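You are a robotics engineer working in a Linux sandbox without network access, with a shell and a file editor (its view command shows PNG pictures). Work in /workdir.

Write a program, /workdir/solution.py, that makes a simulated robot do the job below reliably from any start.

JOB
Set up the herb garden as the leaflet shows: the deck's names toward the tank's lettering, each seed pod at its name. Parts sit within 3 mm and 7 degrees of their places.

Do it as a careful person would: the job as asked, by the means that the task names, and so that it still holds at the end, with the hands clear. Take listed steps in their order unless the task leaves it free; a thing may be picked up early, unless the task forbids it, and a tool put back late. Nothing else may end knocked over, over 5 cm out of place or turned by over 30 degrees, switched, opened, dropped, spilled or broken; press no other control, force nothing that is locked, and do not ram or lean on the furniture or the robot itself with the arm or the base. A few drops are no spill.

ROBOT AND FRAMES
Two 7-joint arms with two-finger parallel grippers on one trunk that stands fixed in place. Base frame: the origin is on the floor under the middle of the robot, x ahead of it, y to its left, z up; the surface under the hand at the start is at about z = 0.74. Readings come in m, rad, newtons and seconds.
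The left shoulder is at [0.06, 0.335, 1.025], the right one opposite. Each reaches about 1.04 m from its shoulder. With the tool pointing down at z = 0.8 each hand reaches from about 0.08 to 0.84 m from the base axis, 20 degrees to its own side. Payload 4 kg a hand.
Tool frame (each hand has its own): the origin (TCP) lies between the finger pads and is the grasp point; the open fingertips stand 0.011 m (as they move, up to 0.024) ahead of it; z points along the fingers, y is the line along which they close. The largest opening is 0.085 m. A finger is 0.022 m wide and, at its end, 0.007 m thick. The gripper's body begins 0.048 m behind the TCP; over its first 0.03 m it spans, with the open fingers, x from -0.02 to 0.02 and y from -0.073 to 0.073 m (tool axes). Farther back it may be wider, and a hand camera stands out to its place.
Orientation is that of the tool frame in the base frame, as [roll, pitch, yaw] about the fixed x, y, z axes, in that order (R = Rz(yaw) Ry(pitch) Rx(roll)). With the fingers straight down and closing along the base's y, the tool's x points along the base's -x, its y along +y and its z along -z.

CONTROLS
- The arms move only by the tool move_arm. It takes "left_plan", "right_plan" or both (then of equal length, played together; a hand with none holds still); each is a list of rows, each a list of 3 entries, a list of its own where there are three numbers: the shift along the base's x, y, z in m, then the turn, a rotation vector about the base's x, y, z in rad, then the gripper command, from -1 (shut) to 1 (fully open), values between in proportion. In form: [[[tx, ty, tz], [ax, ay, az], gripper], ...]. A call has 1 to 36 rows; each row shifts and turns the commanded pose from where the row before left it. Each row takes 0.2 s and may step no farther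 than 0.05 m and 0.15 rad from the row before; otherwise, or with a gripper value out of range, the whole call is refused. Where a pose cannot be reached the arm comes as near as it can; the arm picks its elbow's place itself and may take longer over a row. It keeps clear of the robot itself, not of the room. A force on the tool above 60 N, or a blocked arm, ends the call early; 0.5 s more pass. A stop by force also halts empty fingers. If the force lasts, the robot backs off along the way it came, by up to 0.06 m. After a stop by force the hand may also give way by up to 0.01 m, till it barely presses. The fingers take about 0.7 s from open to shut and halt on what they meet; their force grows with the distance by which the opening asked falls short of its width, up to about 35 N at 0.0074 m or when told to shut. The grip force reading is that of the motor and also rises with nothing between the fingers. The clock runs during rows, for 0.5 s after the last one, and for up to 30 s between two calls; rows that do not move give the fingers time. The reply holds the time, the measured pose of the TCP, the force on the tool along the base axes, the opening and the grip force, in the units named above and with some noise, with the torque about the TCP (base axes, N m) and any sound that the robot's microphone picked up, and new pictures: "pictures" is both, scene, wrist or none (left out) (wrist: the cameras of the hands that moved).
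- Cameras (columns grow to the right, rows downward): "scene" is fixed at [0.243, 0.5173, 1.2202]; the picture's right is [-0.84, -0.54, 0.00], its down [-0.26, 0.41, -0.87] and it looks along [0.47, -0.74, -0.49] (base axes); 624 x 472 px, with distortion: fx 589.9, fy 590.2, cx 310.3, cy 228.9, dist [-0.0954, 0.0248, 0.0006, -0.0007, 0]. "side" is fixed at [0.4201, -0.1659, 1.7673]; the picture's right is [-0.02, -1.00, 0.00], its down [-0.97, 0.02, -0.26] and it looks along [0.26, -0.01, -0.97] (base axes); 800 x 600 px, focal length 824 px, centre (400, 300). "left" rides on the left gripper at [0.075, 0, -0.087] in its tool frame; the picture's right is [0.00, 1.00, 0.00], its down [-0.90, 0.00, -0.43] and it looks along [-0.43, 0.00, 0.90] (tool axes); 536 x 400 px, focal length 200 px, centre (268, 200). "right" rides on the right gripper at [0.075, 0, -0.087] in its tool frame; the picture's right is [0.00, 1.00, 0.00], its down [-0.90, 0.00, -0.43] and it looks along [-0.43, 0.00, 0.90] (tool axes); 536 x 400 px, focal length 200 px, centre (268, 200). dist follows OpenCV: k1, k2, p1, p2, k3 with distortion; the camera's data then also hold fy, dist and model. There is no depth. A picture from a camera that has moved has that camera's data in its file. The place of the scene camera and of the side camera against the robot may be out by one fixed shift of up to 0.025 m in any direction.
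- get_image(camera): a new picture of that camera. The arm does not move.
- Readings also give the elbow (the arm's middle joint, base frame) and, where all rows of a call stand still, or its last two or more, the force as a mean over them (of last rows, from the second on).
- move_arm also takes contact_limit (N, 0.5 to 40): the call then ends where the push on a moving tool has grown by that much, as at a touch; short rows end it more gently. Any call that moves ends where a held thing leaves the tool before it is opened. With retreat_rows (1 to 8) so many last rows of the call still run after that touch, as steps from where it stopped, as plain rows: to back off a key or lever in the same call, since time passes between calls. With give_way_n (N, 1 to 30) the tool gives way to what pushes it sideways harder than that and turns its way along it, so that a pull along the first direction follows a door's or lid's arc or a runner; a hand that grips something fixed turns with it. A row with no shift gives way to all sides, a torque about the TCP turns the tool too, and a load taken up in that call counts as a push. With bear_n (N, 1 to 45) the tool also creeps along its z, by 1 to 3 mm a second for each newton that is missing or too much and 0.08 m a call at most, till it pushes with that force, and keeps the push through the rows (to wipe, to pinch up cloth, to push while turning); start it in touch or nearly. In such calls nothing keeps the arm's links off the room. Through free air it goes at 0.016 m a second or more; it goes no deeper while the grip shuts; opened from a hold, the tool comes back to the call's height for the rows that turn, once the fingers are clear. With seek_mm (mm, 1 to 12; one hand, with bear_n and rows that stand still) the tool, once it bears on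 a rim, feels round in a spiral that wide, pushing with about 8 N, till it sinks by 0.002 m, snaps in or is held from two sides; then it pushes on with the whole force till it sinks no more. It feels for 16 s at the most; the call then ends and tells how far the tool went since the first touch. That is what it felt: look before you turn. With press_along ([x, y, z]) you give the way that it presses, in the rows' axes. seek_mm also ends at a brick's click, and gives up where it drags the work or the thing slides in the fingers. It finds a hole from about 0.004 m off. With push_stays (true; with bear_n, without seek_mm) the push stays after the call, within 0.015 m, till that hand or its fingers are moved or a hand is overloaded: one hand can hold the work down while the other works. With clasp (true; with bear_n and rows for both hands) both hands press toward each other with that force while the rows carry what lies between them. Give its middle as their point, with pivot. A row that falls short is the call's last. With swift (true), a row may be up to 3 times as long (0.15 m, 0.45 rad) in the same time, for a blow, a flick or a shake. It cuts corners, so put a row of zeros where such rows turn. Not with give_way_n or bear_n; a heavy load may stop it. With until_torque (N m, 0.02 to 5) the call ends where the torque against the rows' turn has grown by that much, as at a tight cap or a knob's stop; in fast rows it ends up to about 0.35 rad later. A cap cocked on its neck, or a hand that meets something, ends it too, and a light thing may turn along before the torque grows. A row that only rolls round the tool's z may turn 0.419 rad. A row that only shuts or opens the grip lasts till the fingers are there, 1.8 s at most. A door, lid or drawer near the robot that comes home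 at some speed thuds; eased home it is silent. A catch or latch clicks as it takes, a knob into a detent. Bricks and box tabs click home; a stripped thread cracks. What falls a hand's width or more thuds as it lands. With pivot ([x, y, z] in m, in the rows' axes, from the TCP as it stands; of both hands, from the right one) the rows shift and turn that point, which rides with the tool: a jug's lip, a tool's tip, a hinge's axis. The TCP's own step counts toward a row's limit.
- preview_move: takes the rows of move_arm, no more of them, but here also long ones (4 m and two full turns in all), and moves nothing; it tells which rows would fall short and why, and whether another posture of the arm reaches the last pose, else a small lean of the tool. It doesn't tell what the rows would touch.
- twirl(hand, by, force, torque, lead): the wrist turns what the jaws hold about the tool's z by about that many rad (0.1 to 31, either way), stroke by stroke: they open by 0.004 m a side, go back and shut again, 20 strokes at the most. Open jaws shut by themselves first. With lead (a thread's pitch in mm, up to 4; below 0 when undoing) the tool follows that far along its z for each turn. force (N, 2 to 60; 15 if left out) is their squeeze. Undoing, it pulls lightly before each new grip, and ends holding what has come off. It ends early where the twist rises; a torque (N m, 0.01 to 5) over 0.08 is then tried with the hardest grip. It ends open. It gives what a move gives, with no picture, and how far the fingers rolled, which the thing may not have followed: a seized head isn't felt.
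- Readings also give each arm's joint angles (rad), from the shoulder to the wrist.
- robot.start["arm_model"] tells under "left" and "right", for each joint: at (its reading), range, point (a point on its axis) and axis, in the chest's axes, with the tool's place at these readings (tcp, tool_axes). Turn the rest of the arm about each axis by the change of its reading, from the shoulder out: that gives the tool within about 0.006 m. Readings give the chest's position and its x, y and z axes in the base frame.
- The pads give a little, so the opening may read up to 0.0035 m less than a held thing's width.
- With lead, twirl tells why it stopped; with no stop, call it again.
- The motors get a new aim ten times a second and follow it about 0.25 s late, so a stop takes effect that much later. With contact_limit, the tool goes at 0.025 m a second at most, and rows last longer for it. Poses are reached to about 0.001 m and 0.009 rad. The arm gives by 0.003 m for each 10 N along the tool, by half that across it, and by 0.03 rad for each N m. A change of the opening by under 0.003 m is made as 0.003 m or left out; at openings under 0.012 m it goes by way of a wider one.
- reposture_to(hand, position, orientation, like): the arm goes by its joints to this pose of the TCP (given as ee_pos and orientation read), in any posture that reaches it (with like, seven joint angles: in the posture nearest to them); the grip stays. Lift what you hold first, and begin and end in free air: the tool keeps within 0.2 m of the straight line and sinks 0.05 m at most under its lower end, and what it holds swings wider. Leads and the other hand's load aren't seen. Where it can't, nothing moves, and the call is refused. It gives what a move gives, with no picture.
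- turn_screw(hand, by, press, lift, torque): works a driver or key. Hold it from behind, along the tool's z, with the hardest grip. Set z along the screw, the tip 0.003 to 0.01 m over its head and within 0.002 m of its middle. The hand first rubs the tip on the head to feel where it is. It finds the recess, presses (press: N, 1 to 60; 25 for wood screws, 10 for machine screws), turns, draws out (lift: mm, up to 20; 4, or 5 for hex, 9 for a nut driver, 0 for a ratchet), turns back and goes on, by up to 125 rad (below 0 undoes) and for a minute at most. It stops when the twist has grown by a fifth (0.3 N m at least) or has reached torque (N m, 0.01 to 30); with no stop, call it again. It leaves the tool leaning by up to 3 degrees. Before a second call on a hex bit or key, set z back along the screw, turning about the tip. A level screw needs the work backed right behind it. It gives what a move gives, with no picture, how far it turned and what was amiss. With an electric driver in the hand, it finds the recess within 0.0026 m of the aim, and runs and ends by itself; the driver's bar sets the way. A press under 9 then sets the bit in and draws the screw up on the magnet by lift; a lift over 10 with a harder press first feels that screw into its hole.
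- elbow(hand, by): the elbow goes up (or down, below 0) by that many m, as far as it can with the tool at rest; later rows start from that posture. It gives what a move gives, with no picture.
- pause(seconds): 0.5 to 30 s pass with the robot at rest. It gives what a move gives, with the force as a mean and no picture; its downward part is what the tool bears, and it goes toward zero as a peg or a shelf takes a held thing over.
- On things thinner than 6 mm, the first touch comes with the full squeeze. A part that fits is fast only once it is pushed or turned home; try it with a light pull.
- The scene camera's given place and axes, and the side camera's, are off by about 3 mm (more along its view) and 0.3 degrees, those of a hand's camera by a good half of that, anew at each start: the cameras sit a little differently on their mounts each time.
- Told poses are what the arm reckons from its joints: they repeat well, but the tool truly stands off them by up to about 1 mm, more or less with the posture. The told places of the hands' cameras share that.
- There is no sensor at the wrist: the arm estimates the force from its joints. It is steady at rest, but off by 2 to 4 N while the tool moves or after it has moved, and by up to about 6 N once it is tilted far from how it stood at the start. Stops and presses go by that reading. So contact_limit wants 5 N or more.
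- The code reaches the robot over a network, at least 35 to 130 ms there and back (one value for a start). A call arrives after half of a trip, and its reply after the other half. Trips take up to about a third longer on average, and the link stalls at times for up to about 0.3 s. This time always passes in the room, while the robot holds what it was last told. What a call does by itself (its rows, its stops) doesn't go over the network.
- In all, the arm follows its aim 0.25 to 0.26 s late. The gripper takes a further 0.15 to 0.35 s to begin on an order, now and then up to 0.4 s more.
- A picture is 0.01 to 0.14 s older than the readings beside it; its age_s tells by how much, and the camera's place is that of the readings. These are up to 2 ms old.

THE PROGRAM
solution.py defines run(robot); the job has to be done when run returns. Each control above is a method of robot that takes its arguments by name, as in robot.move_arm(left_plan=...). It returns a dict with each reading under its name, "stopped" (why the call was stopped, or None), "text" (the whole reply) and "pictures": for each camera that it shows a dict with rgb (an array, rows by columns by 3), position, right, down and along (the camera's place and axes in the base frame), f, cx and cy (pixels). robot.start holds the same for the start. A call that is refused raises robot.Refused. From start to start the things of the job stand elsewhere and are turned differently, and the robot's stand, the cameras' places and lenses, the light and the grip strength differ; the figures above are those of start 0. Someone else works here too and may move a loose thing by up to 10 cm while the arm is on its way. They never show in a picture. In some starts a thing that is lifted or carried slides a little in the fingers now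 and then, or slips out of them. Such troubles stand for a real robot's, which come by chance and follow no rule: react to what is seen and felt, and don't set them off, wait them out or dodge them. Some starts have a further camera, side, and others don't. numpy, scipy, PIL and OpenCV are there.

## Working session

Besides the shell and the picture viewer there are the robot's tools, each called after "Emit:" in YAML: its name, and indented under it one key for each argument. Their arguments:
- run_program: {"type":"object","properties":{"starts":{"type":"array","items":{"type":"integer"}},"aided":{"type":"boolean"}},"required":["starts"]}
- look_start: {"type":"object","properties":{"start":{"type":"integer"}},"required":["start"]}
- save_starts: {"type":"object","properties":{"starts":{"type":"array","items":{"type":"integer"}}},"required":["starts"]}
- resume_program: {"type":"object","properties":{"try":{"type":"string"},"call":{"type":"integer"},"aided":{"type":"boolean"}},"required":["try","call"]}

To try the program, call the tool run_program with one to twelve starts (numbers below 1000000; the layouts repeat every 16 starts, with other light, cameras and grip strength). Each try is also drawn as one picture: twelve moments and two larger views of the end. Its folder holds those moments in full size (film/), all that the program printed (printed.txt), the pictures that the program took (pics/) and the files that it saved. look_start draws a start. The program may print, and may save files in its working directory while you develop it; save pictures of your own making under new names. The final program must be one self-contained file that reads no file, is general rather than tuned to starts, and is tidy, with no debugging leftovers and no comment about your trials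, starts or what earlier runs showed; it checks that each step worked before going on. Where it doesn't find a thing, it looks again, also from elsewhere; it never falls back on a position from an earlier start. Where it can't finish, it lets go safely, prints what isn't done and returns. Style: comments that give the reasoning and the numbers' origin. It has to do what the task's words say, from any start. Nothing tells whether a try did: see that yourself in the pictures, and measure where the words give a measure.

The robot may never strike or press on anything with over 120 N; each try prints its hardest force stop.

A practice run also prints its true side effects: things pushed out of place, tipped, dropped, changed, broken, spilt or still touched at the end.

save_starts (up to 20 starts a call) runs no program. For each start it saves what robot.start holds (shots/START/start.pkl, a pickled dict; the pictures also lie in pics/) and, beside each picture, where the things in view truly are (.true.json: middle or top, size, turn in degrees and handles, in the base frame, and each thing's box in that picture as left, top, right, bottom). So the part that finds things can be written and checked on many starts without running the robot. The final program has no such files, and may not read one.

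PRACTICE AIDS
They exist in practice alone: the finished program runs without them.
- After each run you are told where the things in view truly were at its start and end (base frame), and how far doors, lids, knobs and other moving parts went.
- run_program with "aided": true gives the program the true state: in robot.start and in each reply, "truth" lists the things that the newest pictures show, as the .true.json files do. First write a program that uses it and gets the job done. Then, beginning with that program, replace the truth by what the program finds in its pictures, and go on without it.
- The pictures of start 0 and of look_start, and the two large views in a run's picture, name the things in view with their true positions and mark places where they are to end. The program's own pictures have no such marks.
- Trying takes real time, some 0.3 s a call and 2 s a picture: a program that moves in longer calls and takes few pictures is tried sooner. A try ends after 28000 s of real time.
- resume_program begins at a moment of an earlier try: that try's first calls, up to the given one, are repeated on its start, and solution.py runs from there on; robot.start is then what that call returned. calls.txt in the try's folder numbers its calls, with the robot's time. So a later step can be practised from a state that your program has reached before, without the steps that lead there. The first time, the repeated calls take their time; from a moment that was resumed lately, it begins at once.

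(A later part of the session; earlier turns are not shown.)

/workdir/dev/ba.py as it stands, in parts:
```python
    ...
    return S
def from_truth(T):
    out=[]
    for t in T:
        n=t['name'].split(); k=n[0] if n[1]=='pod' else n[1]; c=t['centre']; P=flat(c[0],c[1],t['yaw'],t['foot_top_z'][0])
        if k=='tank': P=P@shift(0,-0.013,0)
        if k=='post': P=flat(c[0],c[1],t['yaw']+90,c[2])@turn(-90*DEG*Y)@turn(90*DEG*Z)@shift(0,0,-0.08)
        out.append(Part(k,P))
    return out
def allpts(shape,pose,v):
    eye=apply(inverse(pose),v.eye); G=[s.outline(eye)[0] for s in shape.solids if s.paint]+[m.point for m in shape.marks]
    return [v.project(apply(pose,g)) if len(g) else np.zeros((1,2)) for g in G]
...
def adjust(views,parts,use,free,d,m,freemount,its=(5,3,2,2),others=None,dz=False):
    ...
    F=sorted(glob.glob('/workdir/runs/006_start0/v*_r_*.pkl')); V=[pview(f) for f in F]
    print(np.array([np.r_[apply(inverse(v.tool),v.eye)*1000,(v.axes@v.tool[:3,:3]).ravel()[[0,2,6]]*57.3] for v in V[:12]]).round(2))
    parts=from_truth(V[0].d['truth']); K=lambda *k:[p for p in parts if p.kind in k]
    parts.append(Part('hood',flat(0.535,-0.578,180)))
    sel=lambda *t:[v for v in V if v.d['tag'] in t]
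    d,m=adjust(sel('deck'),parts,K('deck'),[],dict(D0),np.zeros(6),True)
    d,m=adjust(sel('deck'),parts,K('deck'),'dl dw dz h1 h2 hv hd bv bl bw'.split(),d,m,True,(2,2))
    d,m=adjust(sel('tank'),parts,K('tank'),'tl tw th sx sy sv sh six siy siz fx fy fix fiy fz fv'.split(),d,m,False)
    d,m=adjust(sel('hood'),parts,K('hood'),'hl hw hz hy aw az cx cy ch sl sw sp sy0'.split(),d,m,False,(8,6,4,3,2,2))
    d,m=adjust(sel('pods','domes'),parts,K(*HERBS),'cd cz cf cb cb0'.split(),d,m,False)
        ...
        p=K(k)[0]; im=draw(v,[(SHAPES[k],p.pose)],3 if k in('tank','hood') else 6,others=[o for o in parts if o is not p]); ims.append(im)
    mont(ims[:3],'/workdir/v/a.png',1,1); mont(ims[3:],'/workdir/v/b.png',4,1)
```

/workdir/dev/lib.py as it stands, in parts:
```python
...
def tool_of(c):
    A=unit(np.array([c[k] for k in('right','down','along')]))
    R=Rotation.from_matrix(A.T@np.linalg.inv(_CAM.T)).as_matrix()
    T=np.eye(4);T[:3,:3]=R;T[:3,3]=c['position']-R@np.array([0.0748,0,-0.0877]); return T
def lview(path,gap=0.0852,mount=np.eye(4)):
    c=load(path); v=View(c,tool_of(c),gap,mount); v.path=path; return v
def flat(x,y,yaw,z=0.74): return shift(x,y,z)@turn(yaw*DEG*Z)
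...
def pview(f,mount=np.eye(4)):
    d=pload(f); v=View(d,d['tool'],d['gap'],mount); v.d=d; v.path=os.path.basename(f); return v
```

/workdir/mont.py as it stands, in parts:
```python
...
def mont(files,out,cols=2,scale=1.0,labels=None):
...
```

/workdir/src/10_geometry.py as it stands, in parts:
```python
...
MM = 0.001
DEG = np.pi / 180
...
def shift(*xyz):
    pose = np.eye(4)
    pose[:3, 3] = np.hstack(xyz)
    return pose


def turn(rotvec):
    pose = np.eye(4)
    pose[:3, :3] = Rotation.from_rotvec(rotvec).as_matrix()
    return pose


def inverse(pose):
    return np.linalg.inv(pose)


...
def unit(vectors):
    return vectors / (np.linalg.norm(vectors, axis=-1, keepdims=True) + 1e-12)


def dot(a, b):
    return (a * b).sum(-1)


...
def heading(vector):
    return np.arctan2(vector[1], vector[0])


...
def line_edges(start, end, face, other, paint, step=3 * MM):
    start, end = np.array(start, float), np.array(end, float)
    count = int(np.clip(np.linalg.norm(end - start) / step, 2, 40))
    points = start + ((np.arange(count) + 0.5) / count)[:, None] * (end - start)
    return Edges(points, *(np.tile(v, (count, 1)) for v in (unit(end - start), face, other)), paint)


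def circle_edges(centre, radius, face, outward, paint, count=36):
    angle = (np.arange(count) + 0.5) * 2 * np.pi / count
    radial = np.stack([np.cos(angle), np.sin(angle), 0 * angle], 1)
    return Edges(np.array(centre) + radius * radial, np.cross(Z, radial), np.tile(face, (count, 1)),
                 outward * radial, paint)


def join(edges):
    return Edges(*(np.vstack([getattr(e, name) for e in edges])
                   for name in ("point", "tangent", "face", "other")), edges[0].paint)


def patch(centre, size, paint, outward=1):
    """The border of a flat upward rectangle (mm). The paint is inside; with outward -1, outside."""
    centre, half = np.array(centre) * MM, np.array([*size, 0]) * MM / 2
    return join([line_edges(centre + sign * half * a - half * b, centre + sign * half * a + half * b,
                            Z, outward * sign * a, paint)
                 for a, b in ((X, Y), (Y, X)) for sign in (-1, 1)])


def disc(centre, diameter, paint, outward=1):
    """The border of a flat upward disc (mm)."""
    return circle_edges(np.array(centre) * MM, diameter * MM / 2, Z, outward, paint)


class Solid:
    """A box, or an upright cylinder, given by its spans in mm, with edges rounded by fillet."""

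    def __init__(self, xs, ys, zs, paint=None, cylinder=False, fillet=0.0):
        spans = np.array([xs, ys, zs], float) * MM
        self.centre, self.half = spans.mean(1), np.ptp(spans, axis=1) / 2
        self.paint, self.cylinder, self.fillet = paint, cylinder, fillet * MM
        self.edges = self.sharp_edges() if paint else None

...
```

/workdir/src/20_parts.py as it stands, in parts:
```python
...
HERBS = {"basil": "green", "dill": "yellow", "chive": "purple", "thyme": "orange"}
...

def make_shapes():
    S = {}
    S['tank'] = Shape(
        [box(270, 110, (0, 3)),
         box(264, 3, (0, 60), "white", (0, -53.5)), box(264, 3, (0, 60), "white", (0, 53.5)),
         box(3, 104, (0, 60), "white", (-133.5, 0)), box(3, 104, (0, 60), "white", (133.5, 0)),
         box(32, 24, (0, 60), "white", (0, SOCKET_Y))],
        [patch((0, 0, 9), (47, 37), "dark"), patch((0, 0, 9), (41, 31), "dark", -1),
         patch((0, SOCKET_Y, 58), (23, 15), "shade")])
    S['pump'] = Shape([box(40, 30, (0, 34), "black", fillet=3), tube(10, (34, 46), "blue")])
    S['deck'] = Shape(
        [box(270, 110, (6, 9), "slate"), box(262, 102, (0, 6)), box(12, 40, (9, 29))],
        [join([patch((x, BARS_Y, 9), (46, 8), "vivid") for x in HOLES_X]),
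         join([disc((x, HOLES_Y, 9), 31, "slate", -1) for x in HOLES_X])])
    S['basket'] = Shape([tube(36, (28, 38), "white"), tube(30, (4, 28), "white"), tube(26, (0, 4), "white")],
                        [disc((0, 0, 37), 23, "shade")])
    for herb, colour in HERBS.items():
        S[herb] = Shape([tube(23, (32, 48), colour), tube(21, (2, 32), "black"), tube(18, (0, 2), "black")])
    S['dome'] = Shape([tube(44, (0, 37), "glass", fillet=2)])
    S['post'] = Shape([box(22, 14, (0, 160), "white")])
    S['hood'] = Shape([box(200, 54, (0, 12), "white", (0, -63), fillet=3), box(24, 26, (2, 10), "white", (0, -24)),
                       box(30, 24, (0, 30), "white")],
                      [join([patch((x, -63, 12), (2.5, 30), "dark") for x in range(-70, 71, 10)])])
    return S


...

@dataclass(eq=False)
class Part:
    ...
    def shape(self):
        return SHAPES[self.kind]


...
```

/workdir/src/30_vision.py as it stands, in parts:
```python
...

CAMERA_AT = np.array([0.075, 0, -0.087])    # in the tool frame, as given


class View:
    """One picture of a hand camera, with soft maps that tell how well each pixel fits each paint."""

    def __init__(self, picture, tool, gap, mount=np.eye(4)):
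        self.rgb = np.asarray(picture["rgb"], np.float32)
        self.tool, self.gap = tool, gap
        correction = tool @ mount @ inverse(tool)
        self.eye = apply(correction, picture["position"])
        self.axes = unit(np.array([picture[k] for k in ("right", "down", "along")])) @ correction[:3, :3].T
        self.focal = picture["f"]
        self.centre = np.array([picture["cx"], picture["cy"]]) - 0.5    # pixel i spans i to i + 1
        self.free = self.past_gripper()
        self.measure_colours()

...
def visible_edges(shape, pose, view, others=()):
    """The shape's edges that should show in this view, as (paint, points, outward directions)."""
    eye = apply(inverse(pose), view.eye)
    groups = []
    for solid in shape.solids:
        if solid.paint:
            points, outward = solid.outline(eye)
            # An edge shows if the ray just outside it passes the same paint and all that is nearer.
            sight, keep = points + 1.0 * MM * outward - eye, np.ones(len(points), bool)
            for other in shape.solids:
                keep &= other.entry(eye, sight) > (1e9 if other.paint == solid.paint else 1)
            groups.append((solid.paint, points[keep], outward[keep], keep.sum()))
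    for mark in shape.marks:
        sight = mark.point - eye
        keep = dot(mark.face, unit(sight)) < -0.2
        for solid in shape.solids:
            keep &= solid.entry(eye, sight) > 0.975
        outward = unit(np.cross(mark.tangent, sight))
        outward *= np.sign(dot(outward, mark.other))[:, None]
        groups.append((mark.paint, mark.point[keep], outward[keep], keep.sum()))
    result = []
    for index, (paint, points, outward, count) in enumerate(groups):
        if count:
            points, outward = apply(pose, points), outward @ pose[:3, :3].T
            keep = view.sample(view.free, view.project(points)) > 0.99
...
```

View /workdir/v/a.png

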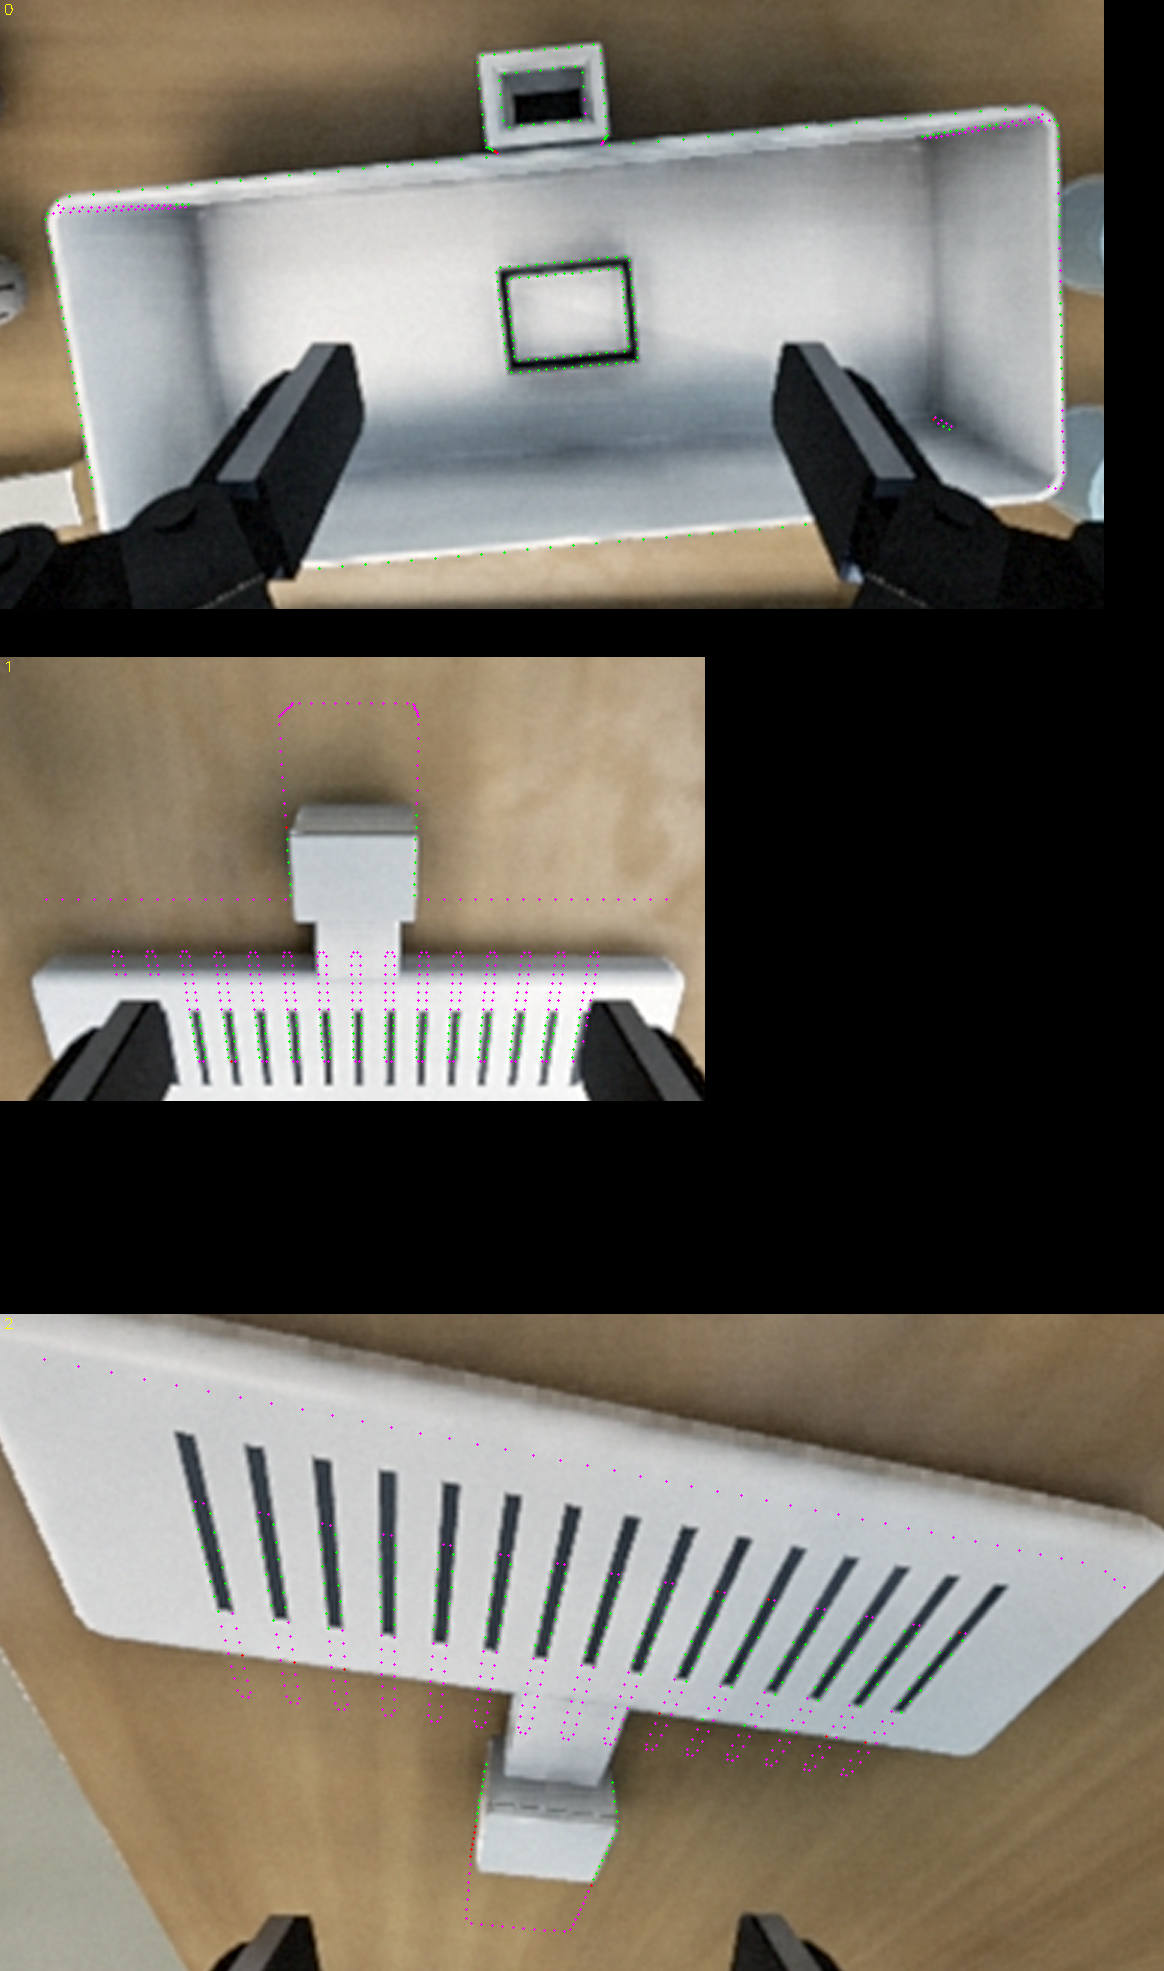

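View /workdir/v/b.png

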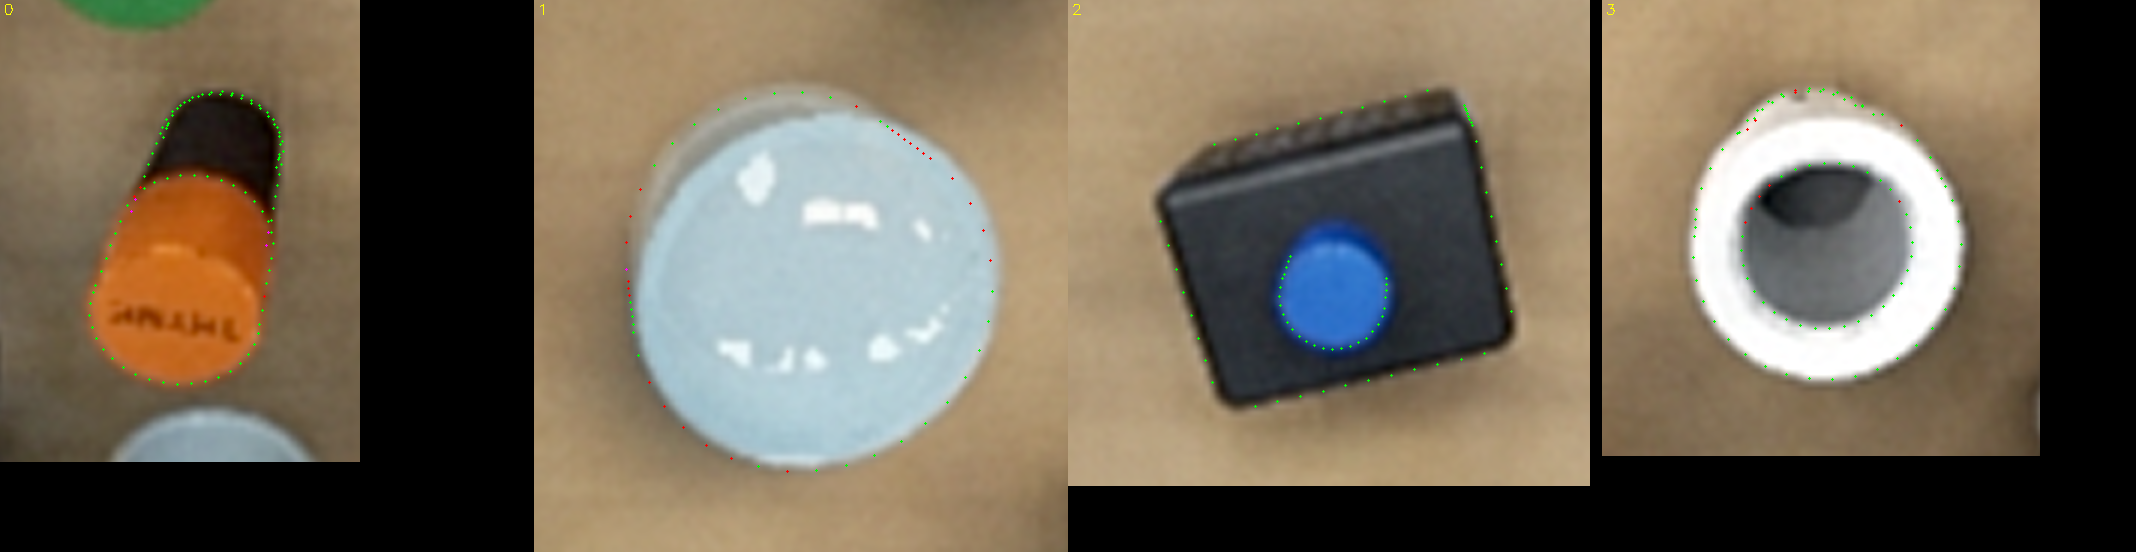

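```bash
cd /workdir; python3 - <<'E'
s=open('src/10_geometry.py').read()
a=s.index("class Solid:")
s=s[:a]+'''def facing_away(edges, eye):
    """Of a convex solid's edges, those on its outline from this eye, with their outward directions."""
    sight = edges.point - eye
    keep = dot(edges.face, sight) * dot(edges.other, sight) < 0
    outward = unit(np.cross(edges.tangent[keep], sight[keep]))
    return edges.point[keep], outward * np.sign(dot(outward, (edges.face + edges.other)[keep]))[:, None]


class Box:
    """A block (mm), its edges rounded by fillet. With corner, its upright edges are too round to use."""

    def __init__(self, length, width, zs, paint=None, at=(0, 0), fillet=0, corner=0):
        self.centre = np.array([*at, np.mean(zs)]) * MM
        self.half = np.array([length, width, zs[1] - zs[0]]) * MM / 2
        self.paint, self.fillet = paint, fillet * MM
        core = self.half - self.fillet
        ends = core - corner * MM
        self.edges = join([line_edges(self.centre + core * (s * a + t * b) - ends * c,
                                      self.centre + core * (s * a + t * b) + ends * c, s * a, t * b, paint)
                           for a, b, c in ((Y, Z, X), (Z, X, Y), (X, Y, Z))[:2 if corner else 3]
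                           for s in (-1, 1) for t in (-1, 1)])

    def outline(self, eye):
        points, outward = facing_away(self.edges, eye)
        return points + self.fillet * outward, outward

    def span(self, eye, sight):
        sight = np.where(np.abs(sight) < 1e-9, 1e-9, sight)
        one, two = (self.centre - self.half - eye) / sight, (self.centre + self.half - eye) / sight
        return np.minimum(one, two).max(1), np.maximum(one, two).min(1)

    def entry(self, eye, sight):
        """For rays eye + t * sight: the t at which each enters the solid, inf where it misses."""
        near, far = self.span(eye, sight)
        return np.where((near < far) & (far > 0), near, np.inf)

    def overshoot(self, points):
        return np.abs(points - self.centre) - self.half

    def distance(self, points):
        """Signed distance from points to the surface."""
        over = self.overshoot(points)
        return np.linalg.norm(np.maximum(over, 0), axis=-1) + np.minimum(over.max(-1), 0)


class Lathe(Box):
    """A convex solid turned about z from (diameter, z) pairs in mm; as an obstacle, a cylinder."""

    def __init__(self, profile, paint=None):
        widest = max(diameter for diameter, _ in profile)
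        super().__init__(widest, widest, (profile[0][1], profile[-1][1]), paint)
        self.rings = np.array(profile) * [MM / 2, MM]
        self.slopes = unit(np.diff(self.rings, axis=0)[:, ::-1] * [1, -1])     # normals as (radial, z)
        normals = [(0, -1), *self.slopes, (0, 1)]
        rims = [circle_edges(z * Z, radius, Z, 1, paint) for radius, z in self.rings]
        for rim, below, above in zip(rims, normals, normals[1:]):
            rim.face, rim.other = (n[0] * rim.other + n[1] * Z for n in (below, above))
        self.edges = join(rims)

    def outline(self, eye):
        points, outward = facing_away(self.edges, eye)
        for low, high, (out, up) in zip(self.rings, self.rings[1:], self.slopes):
            cosine = (out * low[0] - up * (eye[2] - low[1])) / (out * np.hypot(*eye[:2]) + 1e-9)
            for side in (-1, 1) if abs(cosine) < 1 else ():
                angle = heading(eye) + side * np.arccos(cosine)
                radial = np.array([np.cos(angle), np.sin(angle), 0])
                limb = line_edges(low[0] * radial + low[1] * Z, high[0] * radial + high[1] * Z,
                                  out * radial + up * Z, Z, self.paint)
                points, outward = np.vstack([points, limb.point]), np.vstack([outward, limb.face])
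        return points, outward

    def span(self, eye, sight):
        near, far = super().span(eye, sight)
        a, b = dot(sight[:, :2], sight[:, :2]) + 1e-12, sight[:, :2] @ eye[:2]
        square = b * b - a * (eye[:2] @ eye[:2] - self.half[0] ** 2)
        root = np.sqrt(np.maximum(square, 0))
        return np.maximum(near, (-b - root) / a), np.where(square > 0, np.minimum(far, (-b + root) / a), -np.inf)

    def overshoot(self, points):
        return np.stack([np.linalg.norm(points[..., :2], axis=-1) - self.half[0],
                         np.abs(points[..., 2] - self.centre[2]) - self.half[2]], -1)


@dataclass
class Shape:
    solids: list                                    # these hide things and are obstacles
    marks: list = field(default_factory=list)       # borders of paint on upward faces
    hulls: list = field(default_factory=list)       # outlines of hollow bodies

'''
open('src/10_geometry.py','w').write(s)
s=open('src/30_vision.py').read()
s=s.replace('''    for solid in shape.solids:
        if solid.paint:''','''    for solid in shape.solids + shape.hulls:
        if solid.paint:''').replace('''            for other in shape.solids:
                keep &= other.entry(eye, sight) > (1e9 if other.paint == solid.paint else 1)''','''            for other in shape.solids + [hull for hull in shape.hulls if hull.paint == solid.paint]:
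                if other is not solid:
                    keep &= other.entry(eye, sight) > (1e9 if other.paint == solid.paint else 1)''')
s=s.replace('''CAMERA_AT = np.array([0.075, 0, -0.087])    # in the tool frame, as given
''','''# A hand camera in its tool's frame, as the pictures' data give it; its axes are right, down, along.
CAMERA = shift(0.075, 0, -0.0875) @ turn(-25.48 * DEG * Y) @ turn(np.pi / 2 * Z)
CAMERA_AT = CAMERA[:3, 3]
''')
a=s.index("    def __init__(self, picture"); b=s.index("        self.focal =")
s=s[:a]+'''    def __init__(self, picture, gap, mount=np.eye(4)):
        self.rgb = np.asarray(picture["rgb"], np.float32)
        axes = np.array([picture[k] for k in ("right", "down", "along")])
        told = shift(picture["position"]) @ turn(Rotation.from_matrix(axes.T).as_rotvec())
        self.tool, self.gap = told @ inverse(CAMERA), gap
        camera = self.tool @ mount @ CAMERA
        self.eye, self.axes = camera[:3, 3], camera[:3, :3].T
'''+s[b:]
open('src/30_vision.py','w').write(s)
s=open('src/20_parts.py').read()
a=s.index("def make_shapes():"); b=s.index("@dataclass(eq=False)")
s=s[:a]+"SHAPES = {}\n\n\n"+s[b:]
open('src/20_parts.py','w').write(s)
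s=open('dev/lib.py').read()
s=s.replace("View(c,tool_of(c),gap,mount)","View(c,gap,mount)").replace("View(d,d['tool'],d['gap'],mount)","View(d,d['gap'],mount)")
open('dev/lib.py','w').write(s)
s=open('dev/ba.py').read()
a=s.index("D0=dict"); b=s.index("def from_truth")
s=s[:a]+'''D0=dict(tl=270,tw=110,th=60,sx=32,sy=24,sv=69,sh=60,six=23,siy=15,siz=58,fx=45,fy=35,ft=3,fz=9,
 dl=270,dw=110,dz=9,h1=40,h2=98,hv=6,hd=31,bv=-24,bl=46,bw=8,
 px=40,py=30,pz=34,nd=12,nz=46, kd=36,kz=38,kf=28,kb=29,kb1=29,kb0=25.5,ki=24,kiz=37, cd=23,cz=48,cf=30,cb=21,cb0=19, md=44,mz=32,mt_=41,mr=41,mrz=32,
 hl=200,hw=53,hz=14,hy=-52,aw=25,az=12,cx=32,cy=24,ch=27,sl=30,sw=2.5,sp=10,sy0=-52,ox=22,oy=14,ol=160)
def shapes(d):
    globals().update(d); S={}
    S['tank']=Shape([Box(tl,tw,(0,2)),Box(tl,3,(0,th),None,(0,-tw/2+1.5)),Box(tl,3,(0,th),None,(0,tw/2-1.5)),Box(3,tw,(0,th),None,(-tl/2+1.5,0)),Box(3,tw,(0,th),None,(tl/2-1.5,0)),Box(sx,sy,(0,sh),"white",(0,sv))]
      +[Box(fx+ft,ft,(3,fz),'dark',(0,s*fy/2)) for s in(-1,1)]+[Box(ft,fy+ft,(3,fz),'dark',(s*fx/2,0)) for s in(-1,1)],
      [patch((0,sv,siz),(six,siy),"shade")],[Box(tl,tw,(0,th),'white',corner=7)])
    S['pump']=Shape([Box(px,py,(0,pz),"black",fillet=3),Lathe([(nd,pz),(nd,nz)],"blue")])
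    HX=(-h2,-h1,h1,h2)
    S['deck']=Shape([Box(dl,dw,(dz-3,dz),"slate"),Box(262,102,(0,6)),Box(12,40,(9,29))],[join([patch((x,bv,dz),(bl,bw),"vivid") for x in HX]),join([disc((x,hv,dz),hd,"slate",-1) for x in HX])])
    S['basket']=Shape([Lathe([(kd,kf),(kd,kz)],"white"),Lathe([(kb0,0),(kb1,4),(kb,kf)],"white")],[disc((0,0,kiz),ki,"shade")])
    for herb,c in HERBS.items(): S[herb]=Shape([Lathe([(cd,cf),(cd,cz)],c),Lathe([(cb0,0),(cb,3),(cb,cf)],"black")])
    S['dome']=Shape([],[disc((0,0,mrz),mr,'glass')],[Lathe([(md,0),(mt_,mz),(24,35.5),(2,37)],"glass")])
    S['post']=Shape([Box(ox,oy,(0,ol),"white")])
    S['hood']=Shape([Box(hl,hw,(0,hz),"white",(0,hy),fillet=3),Box(aw,26,(0,az),"white",(0,-20)),Box(cx,cy,(0,ch),"white")],[join([patch((x*sp,sy0,hz),(sw,sl),"dark") for x in range(-7,8)])])
    return S
'''+s[b:]
s=s.replace("for s in shape.solids if s.paint]","for s in shape.solids+shape.hulls if s.paint]").replace("flat(0.535,-0.578,180)","flat(0.5376,-0.566,180)")
s=s.replace("keep &= solid.entry(eye, sight) > 0.975","")
s=s.replace("'dl dw dz h1 h2 hv hd bv bl bw'","'dl dw hv hd bv bl bw'").replace("fx fy fix fiy fz fv","fx fy ft fz").replace("'md mz'","'md mz mt_ mr mrz'").replace("kb kb0","kb kb1 kb0")
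s=s.replace("    d,m=adjust(sel('hood'),parts,K('hood'),'hl","    d,m=adjust(sel('hood'),parts,K('hood'),[],d,m,False,(10,8))\n    d,m=adjust(sel('hood'),parts,K('hood'),'hl")
a=s.index("    print(np.array([np.r_"); b=s.index("    parts=from_truth")
s=s[:a]+s[b:]
s=s.replace("mont(ims[:3],'/workdir/v/a.png',1,1); mont(ims[3:],'/workdir/v/b.png',4,1)","mont([ims[1],cv2.resize(ims[2],None,fx=.7,fy=.7),ims[4],ims[6]],'/workdir/v/a.png',2,1)")
open('dev/ba.py','w').write(s)
E
cd dev; time python3 ba.py | grep -v "^   [bcdt]"
```

```text
n 2483 med 0.22 mount [ 2.31  1.51  0.29 -0.16 -0.15  0.39] {}
n 2493 med 0.163 mount [ 2.39  1.54  0.36 -0.16 -0.17  0.4 ] {'dl': 269.83, 'dw': 110.01, 'hv': 6.07, 'hd': 31.24, 'bv': -24.01, 'bl': 46.55, 'bw': 8.52}
n 2172 med 0.338 mount [ 2.39  1.54  0.36 -0.16 -0.17  0.4 ] {'tl': 269.71, 'tw': 110.09, 'th': 58.01, 'sx': 32.57, 'sy': 23.18, 'sv': 69.47, 'sh': 58.29, 'six': 22.19, 'siy': 13.93, 'siz': 56.29, 'fx': 44.36, 'fy': 34.29, 'ft': 2.46, 'fz': 9.4}
n 1595 med 0.379 mount [ 2.39  1.54  0.36 -0.16 -0.17  0.4 ] {}
   hood [537.5 -563.4 740.0] rpy[0.0 0.0 179.7]
n 2397 med 0.249 mount [ 2.39  1.54  0.36 -0.16 -0.17  0.4 ] {'hl': 198.86, 'hw': 53.26, 'hz': 14.19, 'hy': -62.76, 'aw': 24.36, 'az': 12.78, 'cx': 31.89, 'cy': 23.6, 'ch': 25.75, 'sl': 46.18, 'sw': 2.58, 'sp': 10.01, 'sy0': -52.54}
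   hood [537.5 -564.3 740.0] rpy[0.0 0.0 179.7]
n 1446 med 0.314 mount [ 2.39  1.54  0.36 -0.16 -0.17  0.4 ] {'cd': 22.92, 'cz': 45.61, 'cf': 27.38, 'cb': 20.87, 'cb0': 20.26}
n 1285 med 0.377 mount [ 2.39  1.54  0.36 -0.16 -0.17  0.4 ] {'md': 43.44, 'mz': 26.48, 'mt_': 43.57, 'mr': 43.87, 'mrz': 26.19}
n 197 med 0.169 mount [ 2.39  1.54  0.36 -0.16 -0.17  0.4 ] {'px': 39.47, 'py': 29.91, 'pz': 31.23, 'nd': 11.99, 'nz': 42.87}
   pump [479.8 61.9 740.0] rpy[0.0 0.0 -76.7]
n 745 med 0.259 mount [ 2.39  1.54  0.36 -0.16 -0.17  0.4 ] {'kd': 37.56, 'kz': 35.67, 'kf': 26.18, 'kb': 34.63, 'kb1': 26.99, 'kb0': 27.21, 'ki': 24.13, 'kiz': 34.03}
real	0m53.963s
user	0m56.562s
sys	0m0.356s
```

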